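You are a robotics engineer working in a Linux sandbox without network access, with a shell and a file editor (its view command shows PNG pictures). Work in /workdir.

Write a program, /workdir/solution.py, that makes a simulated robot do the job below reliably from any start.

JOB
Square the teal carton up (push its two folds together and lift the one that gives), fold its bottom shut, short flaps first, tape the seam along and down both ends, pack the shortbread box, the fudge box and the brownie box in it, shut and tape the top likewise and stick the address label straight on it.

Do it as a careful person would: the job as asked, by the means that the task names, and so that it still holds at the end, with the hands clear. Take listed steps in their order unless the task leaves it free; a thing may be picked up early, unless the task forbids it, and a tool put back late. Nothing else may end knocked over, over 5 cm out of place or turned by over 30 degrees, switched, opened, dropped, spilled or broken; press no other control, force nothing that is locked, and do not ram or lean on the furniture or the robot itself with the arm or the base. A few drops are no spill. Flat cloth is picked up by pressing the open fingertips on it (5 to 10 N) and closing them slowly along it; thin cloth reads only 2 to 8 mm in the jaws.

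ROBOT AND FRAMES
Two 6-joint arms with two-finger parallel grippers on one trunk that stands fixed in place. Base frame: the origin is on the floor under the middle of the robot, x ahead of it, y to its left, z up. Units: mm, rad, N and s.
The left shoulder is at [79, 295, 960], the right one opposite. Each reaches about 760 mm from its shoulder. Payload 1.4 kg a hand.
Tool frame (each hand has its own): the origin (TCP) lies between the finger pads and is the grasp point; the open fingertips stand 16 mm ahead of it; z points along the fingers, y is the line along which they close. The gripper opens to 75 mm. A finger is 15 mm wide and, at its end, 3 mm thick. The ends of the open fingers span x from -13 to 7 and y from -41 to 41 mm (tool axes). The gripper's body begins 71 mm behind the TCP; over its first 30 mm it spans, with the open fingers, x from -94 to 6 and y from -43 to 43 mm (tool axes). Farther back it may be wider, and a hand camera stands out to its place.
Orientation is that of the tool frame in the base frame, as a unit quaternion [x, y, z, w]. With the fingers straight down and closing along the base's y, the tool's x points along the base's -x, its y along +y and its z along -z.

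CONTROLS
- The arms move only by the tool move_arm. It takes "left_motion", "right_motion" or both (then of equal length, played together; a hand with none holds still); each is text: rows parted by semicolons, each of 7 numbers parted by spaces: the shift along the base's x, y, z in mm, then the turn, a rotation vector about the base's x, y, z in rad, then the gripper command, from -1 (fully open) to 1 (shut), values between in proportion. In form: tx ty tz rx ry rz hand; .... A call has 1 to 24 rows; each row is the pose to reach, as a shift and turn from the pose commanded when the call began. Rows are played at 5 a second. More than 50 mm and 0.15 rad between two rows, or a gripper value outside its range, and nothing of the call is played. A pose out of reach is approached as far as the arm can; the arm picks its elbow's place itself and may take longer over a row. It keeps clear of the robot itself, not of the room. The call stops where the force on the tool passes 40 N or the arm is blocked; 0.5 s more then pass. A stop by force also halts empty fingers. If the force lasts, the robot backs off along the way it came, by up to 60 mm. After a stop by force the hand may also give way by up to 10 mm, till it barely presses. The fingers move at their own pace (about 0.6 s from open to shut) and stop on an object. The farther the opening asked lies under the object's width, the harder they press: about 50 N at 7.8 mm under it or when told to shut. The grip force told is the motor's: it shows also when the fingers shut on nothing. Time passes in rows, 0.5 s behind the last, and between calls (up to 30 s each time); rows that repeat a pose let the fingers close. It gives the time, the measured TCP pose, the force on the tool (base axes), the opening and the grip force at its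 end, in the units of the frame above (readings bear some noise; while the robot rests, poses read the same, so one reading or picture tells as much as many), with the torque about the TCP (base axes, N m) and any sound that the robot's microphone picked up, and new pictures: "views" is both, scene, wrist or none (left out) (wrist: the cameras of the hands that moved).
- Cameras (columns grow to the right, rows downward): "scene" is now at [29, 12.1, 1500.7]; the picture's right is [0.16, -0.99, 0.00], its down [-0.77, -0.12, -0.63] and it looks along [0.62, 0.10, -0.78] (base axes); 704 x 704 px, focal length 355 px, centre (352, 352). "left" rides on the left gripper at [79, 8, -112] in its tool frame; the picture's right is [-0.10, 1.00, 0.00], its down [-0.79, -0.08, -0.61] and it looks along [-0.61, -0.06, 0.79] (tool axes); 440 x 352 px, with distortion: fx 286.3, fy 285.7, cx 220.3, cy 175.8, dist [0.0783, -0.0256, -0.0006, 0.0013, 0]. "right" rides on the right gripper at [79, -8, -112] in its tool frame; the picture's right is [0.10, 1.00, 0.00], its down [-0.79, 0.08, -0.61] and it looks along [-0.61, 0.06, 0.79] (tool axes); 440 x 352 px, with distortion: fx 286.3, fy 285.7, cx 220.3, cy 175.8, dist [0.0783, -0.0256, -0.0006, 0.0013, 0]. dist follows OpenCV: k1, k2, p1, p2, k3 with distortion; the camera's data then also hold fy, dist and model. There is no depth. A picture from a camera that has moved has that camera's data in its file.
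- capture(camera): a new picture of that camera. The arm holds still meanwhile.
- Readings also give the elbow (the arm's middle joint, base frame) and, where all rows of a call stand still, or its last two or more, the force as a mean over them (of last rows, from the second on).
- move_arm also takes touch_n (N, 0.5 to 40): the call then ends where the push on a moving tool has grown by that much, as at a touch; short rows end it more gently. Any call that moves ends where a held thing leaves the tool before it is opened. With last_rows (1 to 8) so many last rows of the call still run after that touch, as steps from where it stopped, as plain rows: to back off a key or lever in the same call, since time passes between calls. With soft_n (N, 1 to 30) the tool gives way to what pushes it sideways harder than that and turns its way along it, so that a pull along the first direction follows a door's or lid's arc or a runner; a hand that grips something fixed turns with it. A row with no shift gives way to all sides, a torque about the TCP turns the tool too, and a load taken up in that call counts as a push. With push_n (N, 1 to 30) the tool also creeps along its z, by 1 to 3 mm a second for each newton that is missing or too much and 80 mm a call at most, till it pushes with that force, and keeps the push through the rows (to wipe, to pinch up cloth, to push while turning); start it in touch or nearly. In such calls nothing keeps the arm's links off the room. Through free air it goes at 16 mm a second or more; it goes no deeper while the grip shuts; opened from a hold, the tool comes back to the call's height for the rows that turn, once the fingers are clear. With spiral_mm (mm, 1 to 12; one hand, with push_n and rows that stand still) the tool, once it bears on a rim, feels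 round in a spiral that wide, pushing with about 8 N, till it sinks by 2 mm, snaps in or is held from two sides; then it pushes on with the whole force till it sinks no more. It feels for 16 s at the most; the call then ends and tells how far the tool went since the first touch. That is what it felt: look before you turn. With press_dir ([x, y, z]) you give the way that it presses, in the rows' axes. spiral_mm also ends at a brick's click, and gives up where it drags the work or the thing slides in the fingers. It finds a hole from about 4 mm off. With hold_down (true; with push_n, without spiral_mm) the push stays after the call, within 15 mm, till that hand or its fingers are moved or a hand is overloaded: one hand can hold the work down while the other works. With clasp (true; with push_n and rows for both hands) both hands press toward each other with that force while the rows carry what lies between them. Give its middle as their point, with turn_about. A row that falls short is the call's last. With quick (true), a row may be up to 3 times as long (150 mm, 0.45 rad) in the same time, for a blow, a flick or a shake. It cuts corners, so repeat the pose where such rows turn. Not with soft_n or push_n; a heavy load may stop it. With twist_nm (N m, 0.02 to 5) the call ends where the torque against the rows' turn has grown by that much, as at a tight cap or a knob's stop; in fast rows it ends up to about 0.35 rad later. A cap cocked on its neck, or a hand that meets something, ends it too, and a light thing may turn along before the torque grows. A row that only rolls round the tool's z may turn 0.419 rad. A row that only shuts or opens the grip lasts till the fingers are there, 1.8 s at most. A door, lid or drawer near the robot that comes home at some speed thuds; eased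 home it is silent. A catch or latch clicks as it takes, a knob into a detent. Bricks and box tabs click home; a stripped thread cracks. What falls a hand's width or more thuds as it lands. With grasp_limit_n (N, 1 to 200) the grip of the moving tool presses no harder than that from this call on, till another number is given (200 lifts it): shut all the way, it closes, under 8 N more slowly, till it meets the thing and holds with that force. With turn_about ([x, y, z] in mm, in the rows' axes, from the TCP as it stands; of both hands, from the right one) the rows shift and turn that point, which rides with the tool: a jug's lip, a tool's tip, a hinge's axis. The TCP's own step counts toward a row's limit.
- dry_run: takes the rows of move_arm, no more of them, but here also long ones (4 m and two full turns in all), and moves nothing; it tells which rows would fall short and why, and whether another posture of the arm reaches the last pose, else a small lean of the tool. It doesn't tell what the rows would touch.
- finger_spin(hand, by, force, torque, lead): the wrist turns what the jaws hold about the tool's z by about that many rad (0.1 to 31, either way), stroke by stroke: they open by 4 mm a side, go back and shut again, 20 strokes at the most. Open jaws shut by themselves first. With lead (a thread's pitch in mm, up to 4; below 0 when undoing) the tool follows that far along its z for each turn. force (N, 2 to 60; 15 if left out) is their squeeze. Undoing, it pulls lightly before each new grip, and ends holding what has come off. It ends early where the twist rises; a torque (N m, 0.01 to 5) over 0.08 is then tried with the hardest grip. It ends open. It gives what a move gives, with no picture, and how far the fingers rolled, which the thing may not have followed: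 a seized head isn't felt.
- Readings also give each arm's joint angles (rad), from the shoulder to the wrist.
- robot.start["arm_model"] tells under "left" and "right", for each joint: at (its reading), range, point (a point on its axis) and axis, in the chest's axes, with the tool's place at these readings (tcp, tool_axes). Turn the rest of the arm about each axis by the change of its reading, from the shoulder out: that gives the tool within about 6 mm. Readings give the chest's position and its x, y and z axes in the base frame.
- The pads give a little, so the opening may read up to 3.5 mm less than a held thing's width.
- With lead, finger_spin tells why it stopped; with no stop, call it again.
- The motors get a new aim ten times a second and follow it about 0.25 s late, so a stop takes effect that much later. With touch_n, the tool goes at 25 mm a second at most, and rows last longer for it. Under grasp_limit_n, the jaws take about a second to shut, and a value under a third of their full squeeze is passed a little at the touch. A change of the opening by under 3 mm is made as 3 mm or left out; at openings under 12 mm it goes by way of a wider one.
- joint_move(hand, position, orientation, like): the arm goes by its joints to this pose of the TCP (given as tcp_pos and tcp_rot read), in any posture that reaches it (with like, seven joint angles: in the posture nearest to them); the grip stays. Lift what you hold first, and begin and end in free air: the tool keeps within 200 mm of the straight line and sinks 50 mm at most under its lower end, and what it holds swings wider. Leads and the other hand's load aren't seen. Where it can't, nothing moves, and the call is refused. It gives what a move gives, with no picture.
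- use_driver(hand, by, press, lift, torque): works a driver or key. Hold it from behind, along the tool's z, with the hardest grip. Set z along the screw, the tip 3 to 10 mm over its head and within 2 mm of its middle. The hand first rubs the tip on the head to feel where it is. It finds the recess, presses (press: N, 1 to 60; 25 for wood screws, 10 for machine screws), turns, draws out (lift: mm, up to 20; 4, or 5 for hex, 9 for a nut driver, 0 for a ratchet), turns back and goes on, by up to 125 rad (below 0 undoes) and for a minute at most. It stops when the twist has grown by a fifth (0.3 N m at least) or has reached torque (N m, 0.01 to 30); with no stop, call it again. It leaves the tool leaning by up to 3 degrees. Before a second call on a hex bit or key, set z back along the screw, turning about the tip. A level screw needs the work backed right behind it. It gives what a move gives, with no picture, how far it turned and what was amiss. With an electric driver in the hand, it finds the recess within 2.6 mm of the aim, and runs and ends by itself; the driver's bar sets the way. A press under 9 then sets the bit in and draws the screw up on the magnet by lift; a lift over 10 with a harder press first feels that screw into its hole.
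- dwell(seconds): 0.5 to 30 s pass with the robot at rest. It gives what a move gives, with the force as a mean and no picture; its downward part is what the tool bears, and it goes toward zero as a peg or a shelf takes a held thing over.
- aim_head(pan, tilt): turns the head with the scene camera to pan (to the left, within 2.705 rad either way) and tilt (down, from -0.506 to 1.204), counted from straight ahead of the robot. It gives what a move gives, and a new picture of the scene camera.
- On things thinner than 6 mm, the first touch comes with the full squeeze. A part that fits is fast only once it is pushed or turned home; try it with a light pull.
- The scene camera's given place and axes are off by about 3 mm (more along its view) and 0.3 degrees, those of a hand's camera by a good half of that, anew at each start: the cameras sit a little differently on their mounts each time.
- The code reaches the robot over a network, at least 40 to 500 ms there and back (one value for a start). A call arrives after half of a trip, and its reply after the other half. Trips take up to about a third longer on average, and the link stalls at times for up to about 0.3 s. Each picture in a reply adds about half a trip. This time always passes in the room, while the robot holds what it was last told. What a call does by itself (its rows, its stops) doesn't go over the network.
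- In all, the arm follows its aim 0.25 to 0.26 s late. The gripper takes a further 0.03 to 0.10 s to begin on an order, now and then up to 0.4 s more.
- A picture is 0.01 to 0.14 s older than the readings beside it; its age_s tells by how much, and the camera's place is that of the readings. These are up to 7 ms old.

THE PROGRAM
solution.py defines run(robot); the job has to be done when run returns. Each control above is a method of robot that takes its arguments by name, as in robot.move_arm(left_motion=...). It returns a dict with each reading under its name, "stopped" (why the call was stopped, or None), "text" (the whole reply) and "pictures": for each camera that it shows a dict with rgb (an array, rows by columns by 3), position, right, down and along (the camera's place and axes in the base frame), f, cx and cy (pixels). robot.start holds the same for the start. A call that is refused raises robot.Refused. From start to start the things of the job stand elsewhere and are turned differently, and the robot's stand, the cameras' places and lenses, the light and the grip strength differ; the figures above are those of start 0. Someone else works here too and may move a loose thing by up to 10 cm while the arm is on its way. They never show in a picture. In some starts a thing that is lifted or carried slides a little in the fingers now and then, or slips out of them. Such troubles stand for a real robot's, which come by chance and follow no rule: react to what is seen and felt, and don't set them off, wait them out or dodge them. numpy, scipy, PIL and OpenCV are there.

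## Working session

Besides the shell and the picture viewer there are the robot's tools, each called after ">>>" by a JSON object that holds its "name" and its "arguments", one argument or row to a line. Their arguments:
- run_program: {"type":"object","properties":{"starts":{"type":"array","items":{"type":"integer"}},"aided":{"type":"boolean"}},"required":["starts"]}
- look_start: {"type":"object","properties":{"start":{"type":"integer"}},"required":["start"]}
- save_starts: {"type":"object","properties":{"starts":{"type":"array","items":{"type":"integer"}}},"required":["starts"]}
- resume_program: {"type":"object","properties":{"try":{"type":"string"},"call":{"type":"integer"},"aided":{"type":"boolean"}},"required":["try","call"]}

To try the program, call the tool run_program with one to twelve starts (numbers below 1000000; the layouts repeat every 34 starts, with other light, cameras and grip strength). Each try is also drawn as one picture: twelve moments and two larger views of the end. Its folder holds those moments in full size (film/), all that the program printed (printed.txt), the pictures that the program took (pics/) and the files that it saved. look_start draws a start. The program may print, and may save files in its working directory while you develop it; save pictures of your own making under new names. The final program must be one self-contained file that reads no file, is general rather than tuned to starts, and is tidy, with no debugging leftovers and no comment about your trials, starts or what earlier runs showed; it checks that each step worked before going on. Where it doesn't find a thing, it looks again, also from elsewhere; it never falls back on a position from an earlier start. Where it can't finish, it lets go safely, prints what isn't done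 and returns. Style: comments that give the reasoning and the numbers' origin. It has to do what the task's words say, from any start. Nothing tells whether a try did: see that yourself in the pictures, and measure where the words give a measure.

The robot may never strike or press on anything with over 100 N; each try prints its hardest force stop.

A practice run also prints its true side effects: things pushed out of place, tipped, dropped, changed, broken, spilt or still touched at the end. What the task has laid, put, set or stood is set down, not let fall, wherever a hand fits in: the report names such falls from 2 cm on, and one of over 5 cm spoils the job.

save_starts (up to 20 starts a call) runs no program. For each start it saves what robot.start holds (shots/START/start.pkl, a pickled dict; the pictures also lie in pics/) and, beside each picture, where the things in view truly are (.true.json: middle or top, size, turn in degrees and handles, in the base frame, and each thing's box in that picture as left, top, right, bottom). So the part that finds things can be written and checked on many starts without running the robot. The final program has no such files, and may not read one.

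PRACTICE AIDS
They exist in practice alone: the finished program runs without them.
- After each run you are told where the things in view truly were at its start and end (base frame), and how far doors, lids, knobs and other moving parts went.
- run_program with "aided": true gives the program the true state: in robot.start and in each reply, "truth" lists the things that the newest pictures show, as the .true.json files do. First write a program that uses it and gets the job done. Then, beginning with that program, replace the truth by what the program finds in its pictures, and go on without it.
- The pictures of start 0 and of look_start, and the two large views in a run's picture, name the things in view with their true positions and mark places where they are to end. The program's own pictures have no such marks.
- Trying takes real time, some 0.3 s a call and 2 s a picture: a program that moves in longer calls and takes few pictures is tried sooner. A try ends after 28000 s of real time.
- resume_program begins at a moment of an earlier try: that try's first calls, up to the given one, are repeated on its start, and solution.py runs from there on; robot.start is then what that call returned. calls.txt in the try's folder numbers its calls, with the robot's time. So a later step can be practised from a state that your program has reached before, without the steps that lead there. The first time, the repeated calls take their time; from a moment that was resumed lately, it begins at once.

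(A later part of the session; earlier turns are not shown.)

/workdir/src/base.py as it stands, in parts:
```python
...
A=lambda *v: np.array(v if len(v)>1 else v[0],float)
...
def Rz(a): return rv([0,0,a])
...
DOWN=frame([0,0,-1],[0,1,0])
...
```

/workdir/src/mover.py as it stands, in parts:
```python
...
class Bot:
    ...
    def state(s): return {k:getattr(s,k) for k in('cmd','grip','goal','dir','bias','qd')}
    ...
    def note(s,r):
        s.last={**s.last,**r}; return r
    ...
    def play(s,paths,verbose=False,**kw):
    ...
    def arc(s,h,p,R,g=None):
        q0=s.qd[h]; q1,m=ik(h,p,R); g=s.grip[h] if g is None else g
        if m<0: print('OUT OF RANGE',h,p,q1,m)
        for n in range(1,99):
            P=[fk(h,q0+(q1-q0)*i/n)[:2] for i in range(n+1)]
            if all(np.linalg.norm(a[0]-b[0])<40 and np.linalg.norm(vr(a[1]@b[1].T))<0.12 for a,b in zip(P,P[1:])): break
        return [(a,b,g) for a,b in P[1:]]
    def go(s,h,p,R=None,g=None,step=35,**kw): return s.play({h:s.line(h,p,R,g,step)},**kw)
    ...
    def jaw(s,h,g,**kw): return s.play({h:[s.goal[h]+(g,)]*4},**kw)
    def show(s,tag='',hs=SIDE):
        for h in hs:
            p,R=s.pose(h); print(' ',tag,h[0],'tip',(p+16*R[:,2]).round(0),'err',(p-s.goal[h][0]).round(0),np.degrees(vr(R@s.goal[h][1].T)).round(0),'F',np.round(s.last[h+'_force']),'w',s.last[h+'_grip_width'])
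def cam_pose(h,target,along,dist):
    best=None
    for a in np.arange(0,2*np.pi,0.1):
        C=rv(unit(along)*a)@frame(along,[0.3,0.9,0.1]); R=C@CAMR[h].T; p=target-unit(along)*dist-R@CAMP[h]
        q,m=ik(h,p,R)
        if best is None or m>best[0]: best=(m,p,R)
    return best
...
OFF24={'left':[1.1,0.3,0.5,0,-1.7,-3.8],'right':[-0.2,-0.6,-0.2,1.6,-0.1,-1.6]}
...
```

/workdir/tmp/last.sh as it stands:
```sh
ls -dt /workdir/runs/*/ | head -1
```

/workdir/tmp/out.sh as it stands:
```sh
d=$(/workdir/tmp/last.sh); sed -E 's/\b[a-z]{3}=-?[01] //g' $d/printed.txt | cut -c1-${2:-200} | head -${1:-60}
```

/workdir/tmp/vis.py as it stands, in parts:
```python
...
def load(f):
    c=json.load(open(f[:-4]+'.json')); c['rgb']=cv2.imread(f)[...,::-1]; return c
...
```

```bash
cd /workdir; tmp/out.sh 22
```

```text
##  bw=178 lw=2 | carton [475 -55 742] yaw -90 tilt 0 |tape gun [ 510 -492  769] yaw 1 tilt 0
CLOSE r {'roll': 5}
  table l tip [442.  61. 738.] err [-3.  1. -4.] [0. 0. 0.] F [ 3. -1.  5.] w 0.0
  table r tip [ 446. -324.  744.] err [ 1. -2.  2.] [-0. -1.  0.] F [-11.   6.   9.] w 0.0
  7 l tip [442.  60. 738.] err [-3.  7. -0.] [1. 1. 0.] F [-6.  5.  6.] w 0.0
  7 r tip [ 444. -311.  748.] err [-1.  1. -4.] [ 0.  0. -0.] F [ 0. -2. -1.] w 0.0
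  8 l tip [442.  58. 737.] err [-3.  5. -1.] [1. 1. 0.] F [-6. 10. 10.] w 0.0
  8 r tip [ 442. -301.  751.] err [-3. 11. -0.] [ 2.  1. -0.] F [  7. -10.  -4.] w 0.0
##  bw=178 lw=2 | carton [476 -45 743] yaw -91 tilt 0 |tape gun [ 510 -492  769] yaw 1 tilt 0
  16 l tip [446.  56. 738.] err [1. 3. 0.] [1. 0. 0.] F [-2. 14. 12.] w 0.0
  16 r tip [ 443. -298.  755.] err [-2. 13.  3.] [ 2.  1. -0.] F [-7. -8.  0.] w 0.0
##  bw=178 lw=2 | carton [476 -45 744] yaw -90 tilt 1 |tape gun [ 510 -492  769] yaw 1 tilt 0
  24 l tip [447.  55. 738.] err [ 2.  3. -0.] [1. 0. 0.] F [-2. 18. 12.] w 0.0
  24 r tip [ 441. -295.  758.] err [-3. 16.  6.] [ 3.  2. -0.] F [ -4. -20.  -1.] w 0.0
##  bw=178 lw=2 | carton [475 -45 745] yaw -91 tilt 2 |tape gun [ 510 -492  769] yaw 1 tilt 0
  28 l tip [447.  55. 738.] err [ 2.  3. -0.] [ 1. -0.  0.] F [-1. 21. 15.] w 0.0
  28 r tip [ 440. -294.  758.] err [-4. 18.  6.] [ 3.  2. -0.] F [  0. -24.  -1.] w 0.0
##  bw=178 lw=2 | carton [475 -45 744] yaw -91 tilt 1 |tape gun [ 510 -492  769] yaw 1 tilt 0
  31 l tip [447.  55. 738.] err [ 2.  3. -0.] [1. 0. 0.] F [ 0. 23. 15.] w 0.0
  31 r tip [ 438. -291.  761.] err [-7. 20.  8.] [ 4.  3. -0.] F [  3. -28.  -2.] w 0.0
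##  bw=178 lw=2 | carton [475 -43 745] yaw -91 tilt 2 |tape gun [ 510 -492  769] yaw 1 tilt 0
STOP stopped in row 5 (left hand): the force on the tool passed its limit at 62 N (the readings are from after the stop); the commanded pose is now the measured one []
```

```bash
cd /workdir; ls; cat src/base.py; cat src/mover.py
```

```text
pics
runs
shots
solution.py
src
start0
tmp
import numpy as np, cv2, pickle, time
from scipy.spatial.transform import Rotation as Rot
np.set_printoptions(precision=2,suppress=True,linewidth=170)
A=lambda *v: np.array(v if len(v)>1 else v[0],float)
X,Y,Z=np.eye(3)
def unit(v): v=np.asarray(v,float); return v/np.linalg.norm(v)
def rv(v): return Rot.from_rotvec(v).as_matrix()
def vr(R): return Rot.from_matrix(R).as_rotvec()
def Rz(a): return rv([0,0,a])
def frame(z,y=None,x=None):
    z=unit(z)
    if y is None: y=np.cross(z,x)
    y=unit(np.asarray(y,float)-np.dot(y,z)*z)
    return np.column_stack([np.cross(y,z),y,z])
DOWN=frame([0,0,-1],[0,1,0])
SIDE={'left':1,'right':-1}
LIM=A([[-2.58,3.01],[-1.535,2.059],[0.035,3.054],[-1.535,1.535],[-1.535,1.535],[-2.059,2.059]])
def ik(h,p,R):
    """geometric angles: yaw, shoulder, elbow, pitch, wrist yaw, roll; margin (rad)"""
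    W=p-166.3*R[:,2]-44*R[:,0]-A(60,300*SIDE[h],960)
    yaw=np.arctan2(W[1],W[0]); Q=Rz(-yaw); z=Q@R[:,2]; W=Q@W
    wy=np.arcsin(np.clip(z[1],-1,1)); pit=np.arctan2(-z[2],z[0])
    P=W-74*A(np.cos(pit),0,-np.sin(pit))-A(20,0,0)
    d=np.hypot(P[0],P[2]); l1,l2=264.,np.hypot(245,60)
    if d>l1+l2-1 or d<30: return None,-(1+abs(d-l1-l2)/100)
    a=np.arctan2(P[0],P[2])-np.arccos((l1*l1+d*d-l2*l2)/(2*l1*d))
    E=l1*A(np.sin(a),0,np.cos(a)); F=P-E
    f=np.arctan2(-F[2],F[0])+np.arctan2(60,245)
    el=f-a+np.pi/2; el=(el+np.pi/2)%(2*np.pi)-np.pi/2
    wp=(pit-f+np.pi)%(2*np.pi)-np.pi
    M=(Rz(yaw)@rv([0,pit,0])@Rz(wy)).T@R[:,1]
    roll=np.arctan2(M[2],M[1])
    q=A(yaw,a,el,wp,wy,roll)
    return q,min((q-LIM[:,0]).min(),(LIM[:,1]-q).min(),(l1+l2-d)/60)
def fk(h,q):
    R=Rz(q[0]); S=A(60,300*SIDE[h],960)+R@A(20,0,0)
    R=R@rv([0,q[1],0]); E=S+R@A(0,0,264)
    R=R@rv([0,q[2]-np.pi/2,0]); P=E+R@A(245,0,60)
    R=R@rv([0,q[3],0]); W=P+R@A(74,0,0)
    R=R@Rz(q[4])@rv([q[5],0,0])
    T=R@A([[0,0,1],[0,1,0],[-1,0,0]])
    return W+166.3*T[:,2]+44*T[:,0],T,(S,E,P,W)
def readq(h,j):
    s=SIDE[h]
    return A(-s*j[0],j[1],j[3],j[4],s*(j[5]-np.pi/2),-s*j[6])
CAMP={'left':A(79,8,-112),'right':A(79,-8,-112)}
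CAMR={'left':frame([-0.61,-0.06,0.79],[-0.79,-0.08,-0.61]),'right':frame([-0.61,0.06,0.79],[-0.79,0.08,-0.61])}
def hand_points(w):
    P=[]
    edge=A([[16,-8],[8,-14],[0,-20],[-11,-30],[-22,-40],[-32,-51],[-42,-62],[-48,-78],[-54,-94]])
    for z,x0 in edge:
        t=3+(16-z)*19/66
        for x in np.linspace(x0,6,2+int((6-x0)/18)):
            for s in (-1,1): P+=[(x,s*w/2,z),(x,s*(w/2+t),z)]
    for z in (-58,-82):
        for x in np.linspace(-96,6,7):
            for y in np.linspace(-43,43,6):
                if x in(-96,6) or abs(y)==43: P.append((x,y,z))
    for z in range(-100,-201,-20):
        for a in np.arange(8)*np.pi/4: P.append((-44+30*np.cos(a),30*np.sin(a),z))
    P+=[(x,0,-116) for x in (0,20,40,60)]
    P+=[(85+a,b,-118+c) for b in(-18,18) for a,c in((16,0),(-16,0),(0,16),(0,-16))]
    return A(P)
def box_dist(P,box):
    c,R,s=box; d=abs((P-c)@R)-s/2
    return np.linalg.norm(np.maximum(d,0),axis=-1)+np.minimum(d.max(-1),0)
def clearance(p,R,w,boxes,skip_tip=False):
    H=hand_points(w)
    if skip_tip: H=H[H[:,2]<-15]
    P=p+H@R.T
    return {n:round(float(box_dist(P,bx).min())) for n,bx in boxes.items()}
TABLE={'table':(A(500,0,640),np.eye(3),A(3000,3000,200))}
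FRIC=A(4.5,13,10,11,9,8)/1000
KP=A(80,80,80,10,10,10)
def jac(h,q,at):
    R=Rz(q[0]); _,T,(S,E,P,W)=fk(h,q); R4=R@rv([0,q[1]+q[2]-np.pi/2+q[3],0])
    ax=np.array([Z,R[:,1],R[:,1],R[:,1],R4[:,2],T[:,2]]); pt=np.array([A(60,300*SIDE[h],960),S,E,P,W,W])
    return np.vstack([np.cross(ax,(at-pt)/1000).T,ax.T])
class Bot:
    def __init__(s,robot,off=None,state=None):
        s.r=robot; s.last=dict(robot.start); s.cmd={}; s.grip={}; s.goal={}; s.dir={}; s.bias={}; s.qd={}
        s.off={h:np.radians(off[h]) if off else np.zeros(6) for h in SIDE}
        for h in SIDE:
            s.cmd[h]=s.readpose(h); s.grip[h]=-1. if s.last[h+'_grip_width']>73 else 1.
            s.dir[h]=np.zeros(6); s.bias[h]=np.zeros(6); s.goal[h]=s.pose(h); s.qd[h]=s.q(h)
        if state: s.__dict__.update(state)
        s.n=0
    def state(s): return {k:getattr(s,k) for k in('cmd','grip','goal','dir','bias','qd')}
    def readpose(s,h): return A(s.last[h+'_tcp_pos']),Rot.from_quat(s.last[h+'_tcp_rot']).as_matrix()
    def q(s,h): return readq(h,s.last[h+'_joint angles'])+s.off[h]
    def pose(s,h): return fk(h,s.q(h))[:2]
    def note(s,r):
        s.last={**s.last,**r}; return r
    def rows(s,h,path):
        out=[]; d=s.dir[h]; q0=s.qd[h]; pp,Rp=s.cmd[h]
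        for p,R,g,*F in path:
            q,m=ik(h,p,R)
            if q is None: raise Exception('unreachable %s %s %s'%(h,p,R[:,2]))
            if m<0: print('JOINT LIMIT',h,p,q)
            d=np.clip(d+(q-q0)/0.003,-1,1); q0=q
            push=jac(h,q,p+16*R[:,2])[:3].T@F[0]/KP if F else 0
            out.append((*fk(h,q-s.off[h]+s.bias[h]+d*FRIC+push)[:2],g,q,d,p,R))
        return out
    def play(s,paths,verbose=False,**kw):
        n=max(len(p) for p in paths.values())
        rows={h:s.rows(h,list(p)+[p[-1]]*(n-len(p))) for h,p in paths.items()}
        i=0
        while i<len(next(iter(rows.values()))):
            prev={h:(rows[h][i-1][:2] if i else s.cmd[h]) for h in rows}
            if any(np.linalg.norm(rows[h][i][0]-prev[h][0])>49 or np.linalg.norm(vr(rows[h][i][1]@prev[h][1].T))>0.148 for h in rows):
                for h in rows:
                    a=rows[h][i]; rows[h].insert(i,((a[0]+prev[h][0])/2,rv(vr(a[1]@prev[h][1].T)/2)@prev[h][1])+a[2:])
            else: i+=1
        n=i
        for i in range(0,n,24):
            args={}
            for h,p in rows.items():
                p0,R0=s.cmd[h]
                args[h+'_motion']=';'.join(' '.join('%.4f'%v for v in (*(a[0]-p0),*vr(a[1]@R0.T),a[2])) for a in p[i:i+24])
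            k=dict(kw)
            if i+24<n: k.pop('views',None)
            r=s.note(s.r.move_arm(**args,**k))
            for h,p in rows.items():
                a=p[i:i+24][-1]; s.cmd[h]=a[:2]; s.grip[h]=a[2]; s.qd[h]=a[3]; s.dir[h]=a[4]; s.goal[h]=a[5:]
            if verbose: print(r['text'])
            if r['stopped'] or 'out of reach' in r['text']:
                print('STOP',r['stopped'],[l for l in r['text'].split('\n') if 'reach' in l])
                for h in paths: s.cmd[h]=s.readpose(h); s.goal[h]=s.pose(h); s.qd[h]=s.q(h); s.dir[h]*=0
                break
        for l in r['text'].split('\n'):
            if not l.startswith(('left_','right_','chest','head','clock','left joints','right joints','pict','stopped')): print('TEXT',l)
        return r
    def learn(s,h,k=0.7):
        s.bias[h]=s.bias[h]+k*np.clip(s.qd[h]-s.q(h),-0.02,0.02)
    def line(s,h,p,R=None,g=None,step=35,turn=0.11,start=None):
        p0,R0=(start or s.goal[h])[:2]; R=R0 if R is None else R; g=s.grip[h] if g is None else g
        w=vr(R@R0.T); n=int(max(1,np.ceil(np.linalg.norm(p-p0)/step),np.ceil(np.linalg.norm(w)/turn)))
        return [(p0+(p-p0)*i/n,rv(w*i/n)@R0,g) for i in range(1,n+1)]
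    def arc(s,h,p,R,g=None):
        q0=s.qd[h]; q1,m=ik(h,p,R); g=s.grip[h] if g is None else g
        if m<0: print('OUT OF RANGE',h,p,q1,m)
        for n in range(1,99):
            P=[fk(h,q0+(q1-q0)*i/n)[:2] for i in range(n+1)]
            if all(np.linalg.norm(a[0]-b[0])<40 and np.linalg.norm(vr(a[1]@b[1].T))<0.12 for a,b in zip(P,P[1:])): break
        return [(a,b,g) for a,b in P[1:]]
    def go(s,h,p,R=None,g=None,step=35,**kw): return s.play({h:s.line(h,p,R,g,step)},**kw)
    def by(s,h,d,**kw): return s.go(h,s.goal[h][0]+A(d),**kw)
    def jaw(s,h,g,**kw): return s.play({h:[s.goal[h]+(g,)]*4},**kw)
    def show(s,tag='',hs=SIDE):
        for h in hs:
            p,R=s.pose(h); print(' ',tag,h[0],'tip',(p+16*R[:,2]).round(0),'err',(p-s.goal[h][0]).round(0),np.degrees(vr(R@s.goal[h][1].T)).round(0),'F',np.round(s.last[h+'_force']),'w',s.last[h+'_grip_width'])
def cam_pose(h,target,along,dist):
    best=None
    for a in np.arange(0,2*np.pi,0.1):
        C=rv(unit(along)*a)@frame(along,[0.3,0.9,0.1]); R=C@CAMR[h].T; p=target-unit(along)*dist-R@CAMP[h]
        q,m=ik(h,p,R)
        if best is None or m>best[0]: best=(m,p,R)
    return best
def truth(r):
    return {t['name']:t for t in r['truth']}
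def report(b,tag='',cam='scene'):
    r=b.note(b.r.capture(camera=cam)); T=truth(r) if 'truth' in r else {}; out=[]
    for n,t in T.items():
        if n.startswith('teal carton '):
            if 'now' in t: out.append('%s=%d'%(''.join(w[0] for w in n.split()[2:]),t['now']))
        elif n in('teal carton',) or 'tape' in n: out.append('|%s %s yaw %d tilt %s'%(n[4:],A(t['centre']).astype(int),t['yaw'],t.get('tilt')))
    print('##',tag,' '.join(sorted(out)))
    return T
def tip(p,R): return A(p)-16*R[:,2]
OFF24={'left':[1.1,0.3,0.5,0,-1.7,-3.8],'right':[-0.2,-0.6,-0.2,1.6,-0.1,-1.6]}
def boxes_of(T):
    B=dict(TABLE)
    for n,t in T.items():
        if 'size' in t and 'centre' in t and not n.startswith('teal'):
            R=Rz(np.radians(t['yaw'])); c=A(t['centre'])
            if n=='red tape gun':
                B['roll']=(c+R@A(23,6,0),R,A(105,105,58)); B['handle']=(c+R@A(-94,-17,0),R,A(120,22,32)); B['nose']=(c+R@A(125,-10,0),R,A(60,45,58))
            else: B[n]=(c,R,A(t['size']))
    return B
def warn(tag,p,R,w,B,lim=12):
    c={n:v for n,v in clearance(p,R,w,B,True).items() if v<lim}
    if c: print('CLOSE',tag,c)
```

```bash
cd /workdir; cat src/e3.py; cat tmp/last.sh tmp/out.sh tmp/sheet.py tmp/vis.py; ls runs | tail -5; python3 -c "
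import json;print(json.dumps(json.load(open('shots/24/pics/000_scene.true.json')),indent=None)[:5000])"
```

```text
def run(robot):
    b=Bot(robot,OFF24)
    C=A(475,-55,740)
    Rl=rv([-0.7,0,0])@DOWN; R0=rv([0,-0.3,0])@DOWN; Rr=rv([0.85,0,0])@DOWN
    b.play({'left':b.arc('left',tip(C+A(-35,120,120),Rl),Rl,g=1),'right':b.arc('right',tip(A(515,-330,840),R0),R0,g=1)})
    b.go('right',tip(A(515,-330,765),R0),step=15); b.go('right',tip(A(515,-440,765),R0),step=10); b.by('right',(0,20,0)); b.by('right',(0,0,90))
    T=report(b); C=A(T['teal carton']['centre'])*A(1,1,0)+A(0,0,740); a=Rz(np.radians(T['teal carton']['yaw']))@X
    Lf=C-105*a-30*X; Rf=C+255*a-30*X; B=boxes_of(T)
    warn('l',tip(Lf-10*a,Rl),Rl,0,B); warn('r',tip(Rf+12*a,Rr),Rr,0,B)
    b.play({'left':b.line('left',tip(Lf-10*a+15*Z,Rl),step=15),'right':b.line('right',tip(Rf+12*a+40*Z,Rr),Rr)})
    b.play({'left':[(tip(Lf-10*a+2*Z,Rl),Rl,1,A(0,0,-f)) for f in (0,0,2,4)],'right':b.line('right',tip(Rf+12*a+2*Z,Rr),step=10)+[(tip(Rf+12*a+2*Z,Rr),Rr,1,A(0,0,-f)) for f in (2,4)]}); b.show('table')
    zt={h:(b.pose(h)[0]+16*b.pose(h)[1][:,2])[2]-740 for h in SIDE}
    b.play({'left':[(tip(Lf-d*a+zt['left']*Z,Rl),Rl,1,A(0,0,-3)) for d in (7,4,2)]})
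    for dz in (7,):
        b.go('right',tip(Rf+12*a+(zt['right']+dz)*Z,Rr),step=4); b.go('right',tip(Rf+2*a+(zt['right']+dz)*Z,Rr),step=4); b.show(dz)
        f0=0
        def push(fs): b.play({'left':[(tip(Lf-2*a+zt['left']*Z,Rl),Rl,1,x*0.7*a-(3+x/3)*Z) for x in fs],'right':[(tip(Rf+2*a+(zt['right']+dz)*Z,Rr),Rr,1,-x*a) for x in fs]})
        for f in (8,16,24,28,31,34,37):
            push(np.linspace(f0,f,6)[1:]); f0=f
            b.show(f); T=report(b)
            if T['teal carton left wall']['now']>30: break
        b.note(robot.capture(camera='right'));b.note(robot.capture(camera='left'))
        push(np.linspace(f0,0,8)[1:])
        report(b); b.by('right',(0,-30,0)); report(b)
ls -dt /workdir/runs/*/ | head -1
d=$(/workdir/tmp/last.sh); sed -E 's/\b[a-z]{3}=-?[01] //g' $d/printed.txt | cut -c1-${2:-200} | head -${1:-60}
import sys,cv2,numpy as np
out=sys.argv[1]; cols=int(sys.argv[2]); sc=float(sys.argv[3]); ims=[]
for f in sys.argv[4:]:
    im=cv2.imread(f); im=cv2.resize(im,None,fx=sc,fy=sc,interpolation=cv2.INTER_CUBIC if sc>1 else cv2.INTER_AREA)
    cv2.putText(im,f.split('/')[-1][:-4],(4,16),0,0.55,(0,255,255),2); ims.append(im)
H=max(i.shape[0] for i in ims);W=max(i.shape[1] for i in ims)
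ims=[cv2.copyMakeBorder(i,0,H-i.shape[0],0,W-i.shape[1],0) for i in ims]
while len(ims)%cols: ims.append(ims[0]*0)
cv2.imwrite(out,np.vstack([np.hstack(ims[i:i+cols]) for i in range(0,len(ims),cols)]))
import json,cv2,numpy as np
def load(f):
    c=json.load(open(f[:-4]+'.json')); c['rgb']=cv2.imread(f)[...,::-1]; return c
def proj(c,P):
    P=np.asarray(P,float); d=P-np.array(c['position']); z=d@np.array(c['along'])
    x=d@np.array(c['right'])/z; y=d@np.array(c['down'])/z
    if 'dist' in c:
        k1,k2,p1,p2,k3=c['dist']; r=x*x+y*y; s=1+k1*r+k2*r*r
        x,y=x*s+2*p1*x*y+p2*(r+2*x*x),y*s+p1*(r+2*y*y)+2*p2*x*y
    return np.stack([c['cx']+c['f']*x,c['cy']+c.get('fy',c['f'])*y],-1)
def rect(c,O,U,V,ur,vr_,s=3,grid=20,gamma=1.0):
    u=np.arange(ur[0],ur[1],1/s); v=np.arange(vr_[0],vr_[1],1/s)
    P=np.array(O)+u[None,:,None]*np.array(U)+v[:,None,None]*np.array(V)
    q=proj(c,P).astype('float32')-0.5
    im=cv2.remap(np.ascontiguousarray(c['rgb'][...,::-1]),q[...,0],q[...,1],cv2.INTER_CUBIC)
    im=(255*(im/255.)**gamma).astype('uint8')
    if grid:
        o=im.copy()
        for a in range(int(np.ceil(ur[0]/grid))*grid,ur[1],grid):
            cv2.line(o,(int((a-ur[0])*s),0),(int((a-ur[0])*s),9999),(0,255,0),1); cv2.putText(im,str(a),(int((a-ur[0])*s)+2,12),0,0.4,(0,255,255),1)
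        for a in range(int(np.ceil(vr_[0]/grid))*grid,vr_[1],grid):
            cv2.line(o,(0,int((a-vr_[0])*s)),(9999,int((a-vr_[0])*s)),(0,255,0),1); cv2.putText(im,str(a),(2,int((a-vr_[0])*s)-2),0,0.4,(0,255,255),1)
        im=cv2.addWeighted(im,0.75,o,0.25,0)
    return im
009_start9
010_start24
011_start24
012_start24
013_start24
{"time_s": 0.0, "things": [{"name": "teal carton", "centre": [475.0, -55.0, 742.0], "size": [210.0, 101.0, 4.0], "yaw": -90.0, "tilt": 0, "foot_top_z": [740.0, 743.0]}, {"name": "shortbread box", "centre": [335.0, 226.0, 759.0], "size": [120.0, 50.0, 38.0], "yaw": 105.0, "tilt": 0, "foot_top_z": [740.0, 778.0], "box": [274, 381, 322, 406]}, {"name": "teal carton inside", "top": [430.0, -55.0, 818.0], "size": [198.0, 138.0], "yaw": -90.0}, {"name": "fudge box", "centre": [483.0, 241.0, 756.0], "size": [90.0, 48.0, 32.0], "yaw": 157.0, "tilt": 0, "foot_top_z": [740.0, 772.0], "box": [292, 333, 320, 365]}, {"name": "brownie box", "centre": [641.0, -105.0, 758.0], "size": [75.0, 52.0, 36.0], "yaw": -86.0, "tilt": 0, "foot_top_z": [740.0, 776.0], "box": [417, 313, 444, 335]}, {"name": "address label", "centre": [593.0, 195.0, 815.0], "size": [56.0, 90.0, 0.0], "yaw": -90.0, "tilt": 0, "foot_top_z": [814.0, 816.0], "box": [319, 297, 344, 322]}, {"name": "teal carton back bottom flap", "centre": [386.0, -205.0, 751.0], "handles": [[356.0, -239.0, 751.0]], "moves": "turns", "axis": [0.0, -1.0, 0.0], "pivot": [424.0, -205.0, 751.0], "now": 0.0, "shut_open": [90.0, 0.0], "box": [422, 387, 503, 427]}, {"name": "teal carton front bottom flap", "centre": [386.0, -55.0, 742.0], "handles": [[356.0, -21.0, 742.0]], "moves": "turns", "axis": [0.0, 1.0, 0.0], "pivot": [424.0, -55.0, 742.0], "now": 0.0, "shut_open": [90.0, 0.0], "box": [365, 388, 442, 418]},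 {"name": "teal carton left bottom flap", "centre": [390.0, -25.0, 748.0], "handles": [[360.0, -49.0, 749.0]], "moves": "turns", "axis": [0.0, -1.0, 0.03], "pivot": [428.0, -25.0, 748.0], "now": 0.0, "shut_open": [90.0, 0.0], "box": [366, 377, 422, 411]}, {"name": "teal carton back wall", "centre": [475.0, -205.0, 751.0], "moves": "turns", "axis": [-1.0, 0.0, 0.0], "pivot": [475.0, -310.0, 749.0], "now": 178.0, "shut_open": [90.0, 0.0], "box": [422, 355, 503, 401]}, {"name": "swirl lollipop", "centre": [448.0, 408.0, 779.0], "size": [28.0, 10.0, 66.0], "yaw": -90.0, "tilt": 0, "foot_top_z": [746.0, 812.0], "box": [242, 337, 252, 348]}, {"name": "peppermint stick", "centre": [401.0, 408.0, 772.0], "size": [12.0, 12.0, 110.0], "yaw": 0.0, "tilt": 90, "foot_top_z": [765.0, 779.0], "box": [224, 354, 262, 364]}, {"name": "teal carton left wall", "centre": [475.0, -25.0, 748.0], "moves": "turns", "axis": [-1.0, 0.0, 0.0], "pivot": [475.0, -100.0, 749.0], "now": 2.0, "shut_open": [90.0, 0.0], "box": [369, 349, 425, 386]}, {"name": "teal carton back top flap", "centre": [564.0, -205.0, 751.0], "handles": [[594.0, -205.0, 751.0]], "moves": "turns", "axis": [0.0, 1.0, 0.0], "pivot": [526.0, -205.0, 751.0], "now": 0.0, "shut_open": [90.0, 0.0], "box": [426, 335, 451, 360]}, {"name": "green-dotted tree biscuit", "centre": [555.0, 386.0, 783.0], "size": [60.0, 6.0, 75.0], "yaw": 0.0, "tilt": 0, "foot_top_z": [746.0, 821.0], "box": [263, 306, 274, 327]}, {"name": "label feeder", "centre": [631.0, 195.0, 777.0], "size": [120.0, 118.0, 75.0], "yaw": -90.0, "tilt": 0, "foot_top_z": [740.0, 815.0], "box": [317, 284, 357, 330]}]}
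```

View /workdir/shots/24/pics/000_scene.png

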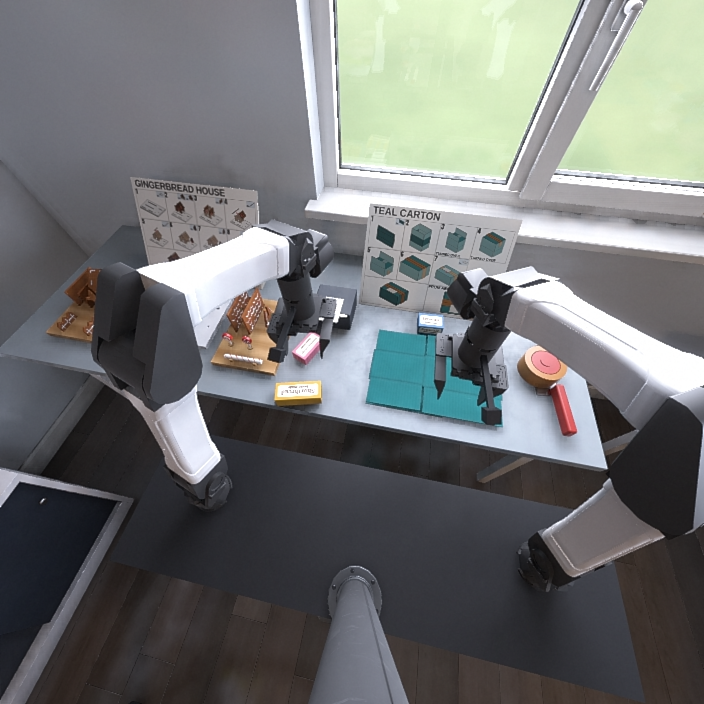

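```bash
cd /workdir; ls pics shots/24/pics runs/013_start24 runs/013_start24/pics; cat runs/013_start24/printed.txt | cut -c1-220 | head -60
```

```text
pics:

runs/013_start24:
calls.txt
film
film.png
pics
printed.txt
solution.py

runs/013_start24/pics:
000_left.json
000_left.png
000_right.json
000_right.png
000_scene.json
000_scene.png
007_scene.json
007_scene.png
015_scene.json
015_scene.png
017_scene.json
017_scene.png
019_scene.json
019_scene.png
021_scene.json
021_scene.png
023_scene.json
023_scene.png
025_scene.json
025_scene.png
027_scene.json
027_scene.png
028_right.json
028_right.png
029_left.json
029_left.png
031_scene.json
031_scene.png
033_scene.json
033_scene.png

shots/24/pics:
000_left.json
000_left.png
000_left.true.json
000_right.json
000_right.png
000_right.true.json
000_scene.json
000_scene.png
000_scene.true.json
##  bbf=0 btf=0 bw=178 fbf=0 ftf=0 lbf=0 ltf=0 lw=2 | carton [475 -55 742] yaw -90 tilt 0 |tape gun [ 510 -492  769] yaw 1 tilt 0
CLOSE r {'roll': 5}
  table l tip [442.  61. 738.] err [-3.  1. -4.] [0. 0. 0.] F [ 3. -1.  5.] w 0.0
  table r tip [ 446. -324.  744.] err [ 1. -2.  2.] [-0. -1.  0.] F [-11.   6.   9.] w 0.0
  7 l tip [442.  60. 738.] err [-3.  7. -0.] [1. 1. 0.] F [-6.  5.  6.] w 0.0
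  7 r tip [ 444. -311.  748.] err [-1.  1. -4.] [ 0.  0. -0.] F [ 0. -2. -1.] w 0.0
  8 l tip [442.  58. 737.] err [-3.  5. -1.] [1. 1. 0.] F [-6. 10. 10.] w 0.0
  8 r tip [ 442. -301.  751.] err [-3. 11. -0.] [ 2.  1. -0.] F [  7. -10.  -4.] w 0.0
##  bbf=0 btf=0 bw=178 fbf=0 ftf=0 lbf=0 ltf=0 lw=2 | carton [476 -45 743] yaw -91 tilt 0 |tape gun [ 510 -492  769] yaw 1 tilt 0
  16 l tip [446.  56. 738.] err [1. 3. 0.] [1. 0. 0.] F [-2. 14. 12.] w 0.0
  16 r tip [ 443. -298.  755.] err [-2. 13.  3.] [ 2.  1. -0.] F [-7. -8.  0.] w 0.0
##  bbf=0 btf=0 bw=178 fbf=0 ftf=0 lbf=0 ltf=0 lw=2 | carton [476 -45 744] yaw -90 tilt 1 |tape gun [ 510 -492  769] yaw 1 tilt 0
  24 l tip [447.  55. 738.] err [ 2.  3. -0.] [1. 0. 0.] F [-2. 18. 12.] w 0.0
  24 r tip [ 441. -295.  758.] err [-3. 16.  6.] [ 3.  2. -0.] F [ -4. -20.  -1.] w 0.0
##  bbf=0 btf=0 bw=178 fbf=0 ftf=0 lbf=0 ltf=0 lw=2 | carton [475 -45 745] yaw -91 tilt 2 |tape gun [ 510 -492  769] yaw 1 tilt 0
  28 l tip [447.  55. 738.] err [ 2.  3. -0.] [ 1. -0.  0.] F [-1. 21. 15.] w 0.0
  28 r tip [ 440. -294.  758.] err [-4. 18.  6.] [ 3.  2. -0.] F [  0. -24.  -1.] w 0.0
##  bbf=0 btf=0 bw=178 fbf=0 ftf=0 lbf=0 ltf=0 lw=2 | carton [475 -45 744] yaw -91 tilt 1 |tape gun [ 510 -492  769] yaw 1 tilt 0
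  31 l tip [447.  55. 738.] err [ 2.  3. -0.] [1. 0. 0.] F [ 0. 23. 15.] w 0.0
  31 r tip [ 438. -291.  761.] err [-7. 20.  8.] [ 4.  3. -0.] F [  3. -28.  -2.] w 0.0
##  bbf=0 btf=0 bw=178 fbf=0 ftf=0 lbf=0 ltf=0 lw=2 | carton [475 -43 745] yaw -91 tilt 2 |tape gun [ 510 -492  769] yaw 1 tilt 0
STOP stopped in row 5 (left hand): the force on the tool passed its limit at 62 N (the readings are from after the stop); the commanded pose is now the measured one []
TEXT stops so far: 1, the hardest at 62 N
  34 l tip [444.  37. 739.] err [0. 0. 0.] [0. 0. 0.] F [ 2.  0. -0.] w 0.0
  34 r tip [ 439. -252.  786.] err [0. 0. 0.] [0. 0. 0.] F [ 3. -2. -0.] w 0.0
##  bbf=0 btf=0 bw=157 fbf=0 ftf=0 lbf=0 ltf=0 lw=22 rbf=0 | carton [466 -67 754] yaw -94 tilt 7
TEXT stops so far: 1, the hardest at 62 N
  37 l tip [422.  -7. 739.] err [-22. -58.  -0.] [-7. -2. -7.] F [-3.  3.  4.] w 0.0
  37 r tip [ 432. -190.  825.] err [-12. 118.  67.] [26. 15. -5.] F [ 4. -2. -0.] w 0.0
##  bbf=0 btf=0 bw=164 fbf=0 ftf=0 lbf=0 ltf=0 lw=15 rbf=0 | carton [ 430 -103  787] yaw -99 tilt 25
TEXT the right forearm leant on something, up to 4 N
TEXT stops so far: 1, the hardest at 62 N
##  bbf=0 btf=0 bw=164 fbf=0 lbf=0 ltf=0 lw=15 rbf=0 rtf=0 rw=15 | carton [ 429 -109  762] yaw -98 tilt 8
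TEXT stops so far: 1, the hardest at 62 N
##  bbf=0 btf=0 bw=166 fbf=1 lbf=0 ltf=0 lw=13 rbf=0 rtf=1 rw=13 | carton [426 -98 742] yaw -96 tilt 0
```

```bash
cd /workdir; cat > src/e5.py <<'EOF'
def run(robot):
    b=Bot(robot,OFF24)
    R0=Rz(np.radians(5))@DOWN
    b.play({'right':b.arc('right',A(300,-480,900),R0,g=-1)})
    r=b.note(robot.capture(camera='scene'))
    for t in r['truth']:
        if 'tape' in t['name']: print(t)
    b.go('right',A(400,-454,850),R0,g=-0.3); b.note(robot.capture(camera='right'))
    b.go('right',A(400,-454,763),R0,step=20); b.show('down')
    b.jaw('right',1); b.show('grip'); b.note(robot.capture(camera='right'))
    b.go('right',A(400,-454,900),step=20); b.show('lift'); print(b.last['right_ft_torque'])
    b.note(robot.capture(camera='right'))
    R1=Rz(np.radians(35))@DOWN
    b.go('right',A(300,-220,880),R1); b.show('front'); print(b.last['right_ft_torque'])
    r=b.note(robot.capture(camera='scene'))
    for t in r['truth']:
        if 'tape' in t['name']: print(t)
    nose=A(300,-220,885)+Rz(np.radians(30))@A(200,15,0)
    for al,d in (([0,-0.15,-1],150),([0,-1,-0.3],190),([0.6,-0.7,-0.6],190)):
        m,p,R=cam_pose('left',nose,al,d); print(m)
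        b.play({'left':b.arc('left',p,R)}); b.note(robot.capture(camera='left'))
    pickle.dump(b.state(),open('state.pkl','wb'))
EOF
cat > tmp/mk.sh <<'EOF'
cd /workdir; cat src/base.py src/mover.py src/$1.py > solution.py
EOF
chmod +x tmp/mk.sh; tmp/mk.sh e5
```

```text
(no output)
```

>>> {"name": "run_program", "arguments": {
  "starts": [24],
  "aided": true
}}

```text
start 24: the program ran to its end; ended at 21 s after 17 calls; force stops 0; side effects: oc gun is still touched; picture: runs/014_start24/film.png
truly, at the start (base frame, mm): teal carton middle [475.0, -55.0, 742.0], turned -90.0 degrees; shortbread box middle [335.0, 226.0, 759.0], turned 105.0 degrees; teal carton inside top [430.0, -55.0, 818.0], turned -90.0 degrees; fudge box middle [483.0, 241.0, 756.0], turned 157.0 degrees; brownie box middle [641.0, -105.0, 758.0], turned -86.0 degrees; address label middle [593.0, 195.0, 815.0], turned -90.0 degrees; teal carton back bottom flap middle [386.0, -205.0, 751.0], turned to 0.0 degrees (shut 90.0, open 0.0); teal carton front bottom flap middle [386.0, -55.0, 742.0], turned to 0.0 degrees (shut 90.0, open 0.0); teal carton left bottom flap middle [390.0, -25.0, 748.0], turned to 0.0 degrees (shut 90.0, open 0.0); teal carton back wall middle [475.0, -205.0, 751.0], turned to 178.0 degrees (shut 90.0, open 0.0); swirl lollipop middle [448.0, 408.0, 779.0], turned -90.0 degrees; peppermint stick middle [401.0, 408.0, 772.0], turned 0.0 degrees; teal carton left wall middle [475.0, -25.0, 748.0], turned to 2.0 degrees (shut 90.0, open 0.0); teal carton back top flap middle [564.0, -205.0, 751.0], turned to 0.0 degrees (shut 90.0, open 0.0); green-dotted tree biscuit middle [555.0, 386.0, 783.0], turned 0.0 degrees; label feeder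 middle [631.0, 195.0, 777.0], turned -90.0 degrees
truly, at the end (base frame, mm): shortbread box middle [335.0, 226.0, 759.0], turned 105.0 degrees; teal carton inside top [430.0, -55.0, 818.0], turned -90.0 degrees; fudge box middle [483.0, 241.0, 756.0], turned 157.0 degrees; brownie box middle [641.0, -105.0, 758.0], turned -86.0 degrees; address label middle [593.0, 195.0, 815.0], turned -90.0 degrees; red tape gun middle [374.0, -158.0, 840.0], turned 33.0 degrees; teal carton left wall middle [474.0, -24.0, 748.0], turned to 2.0 degrees (shut 90.0, open 0.0); teal carton back bottom flap middle [386.0, -205.0, 751.0], turned to 0.0 degrees (shut 90.0, open 0.0); teal carton left bottom flap middle [389.0, -25.0, 748.0], turned to 0.0 degrees (shut 90.0, open 0.0); teal carton front bottom flap middle [386.0, -55.0, 742.0], turned to -0.0 degrees (shut 90.0, open 0.0); teal carton left top flap middle [559.0, -24.0, 748.0], turned to 0.0 degrees (shut 90.0, open 0.0); teal carton front top flap middle [563.0, -54.0, 742.0], turned to 0.0 degrees (shut 90.0, open 0.0); teal carton back wall middle [475.0, -204.0, 751.0], turned to 178.0 degrees (shut 90.0, open 0.0); teal carton back top flap middle [564.0, -204.0, 751.0], turned to 0.2 degrees (shut 90.0, open 0.0); carton leaflet middle [789.0, -80.0, 873.0], turned -90.0 degrees; label feeder middle [631.0, 195.0, 777.0], turned -90.0 degrees
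truly, parts that move: teal carton back bottom flap turns from 90 (shut) to 0 (open) degrees: 0 at the start, 0 to 0 on the way, 0 at the end; teal carton front bottom flap turns from 90 (shut) to 0 (open) degrees: 0 at the start, 0 to 0 on the way, -0 at the end; teal carton left bottom flap turns from 90 (shut) to 0 (open) degrees: 0 at the start, 0 to 0 on the way, 0 at the end; teal carton back wall turns from 90 (shut) to 0 (open) degrees: 178 at the start, 178 to 178 on the way, 178 at the end; teal carton left wall turns from 90 (shut) to 0 (open) degrees: 2 at the start, 2 to 2 on the way, 2 at the end; teal carton back top flap turns from 90 (shut) to 0 (open) degrees: 0 at the start, 0 to 0.2 on the way, 0.2 at the end; teal carton right bottom flap turns from 90 (shut) to 0 (open) degrees: -0 at the start, -0 to -0 on the way, -0 at the end; teal carton right wall turns from 90 (shut) to 0 (open) degrees: 2 at the start, 2 to 2 on the way, 2 at the end
{'name': 'red tape gun', 'centre': [504.0, -428.0, 769.0], 'size': [307.0, 125.0, 58.0], 'yaw': 5.0, 'tilt': 0, 'foot_top_z': [740.0, 798.0], 'handles': [[412.0, -453.0, 769.0]]}
  down l tip [348. 188. 937.] err [0. 0. 0.] [ 0. -0.  0.] F [ 1.  0. -0.] w 75.0
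  down r tip [ 398. -456.  748.] err [-2. -2.  1.] [-1.  0.  0.] F [-6.  3.  3.] w 49.0
  grip l tip [348. 188. 937.] err [0. 0. 0.] [ 0. -0.  0.] F [ 0.  1. -0.] w 75.0
  grip r tip [ 398. -456.  748.] err [-2. -2.  1.] [-0.  0.  0.] F [-2. -0.  3.] w 21.8
  lift l tip [348. 188. 937.] err [0. 0. 0.] [ 0. -0.  0.] F [-0.  0. -0.] w 75.0
  lift r tip [ 388. -452.  872.] err [-11.   2. -12.] [ 0.  4. -0.] F [ 0. -0. -6.] w 21.8
[-0.09, 0.38, 0.01]
  front l tip [348. 188. 937.] err [0. 0. 0.] [ 0. -0.  0.] F [ 0.  0. -1.] w 75.0
  front r tip [ 297. -226.  861.] err [-3. -6. -3.] [-2.  0. -0.] F [ 5.  1. -1.] w 21.8
[-0.16, -0.07, -0.11]
{'name': 'red tape gun', 'centre': [374.0, -158.0, 840.0], 'size': [307.0, 125.0, 58.0], 'yaw': 33.0, 'tilt': 25, 'foot_top_z': [746.0, 933.0], 'handles': [[313.0, -218.0, 880.0]]}
0.24531798905958135
STOP None ['left hand out of reach, approached as far as the arm can: row 19 (row 19: the arm would meet the other arm; short by 6.0 mm and 0.035 rad)']
TEXT left hand out of reach, approached as far as the arm can: row 19 (row 19: the arm would meet the other arm; short by 6.0 mm and 0.035 rad)
1.117815601860795
0.9187591554005564
STOP None ['left hand out of reach, approached as far as the arm can: row 4 (row 4: the arm would meet the other arm; short by 6.0 mm and 0.105 rad)']
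TEXT left hand out of reach, approached as far as the arm can: row 4 (row 4: the arm would meet the other arm; short by 6.0 mm and 0.105 rad)
```

```bash
cd /workdir; d=$(tmp/last.sh); ls $d/pics/*.png | xargs -n1 basename | tr '\n' ' '; python3 tmp/sheet.py tmp/s.png 3 1.2 $(ls $d/pics/*right.png | tail -3) $(ls $d/pics/*left.png | tail -3)
```

```text
000_left.png 000_right.png 000_scene.png 002_scene.png 004_right.png 007_right.png 010_right.png 012_scene.png 014_left.png 017_left.png 019_left.png 
```

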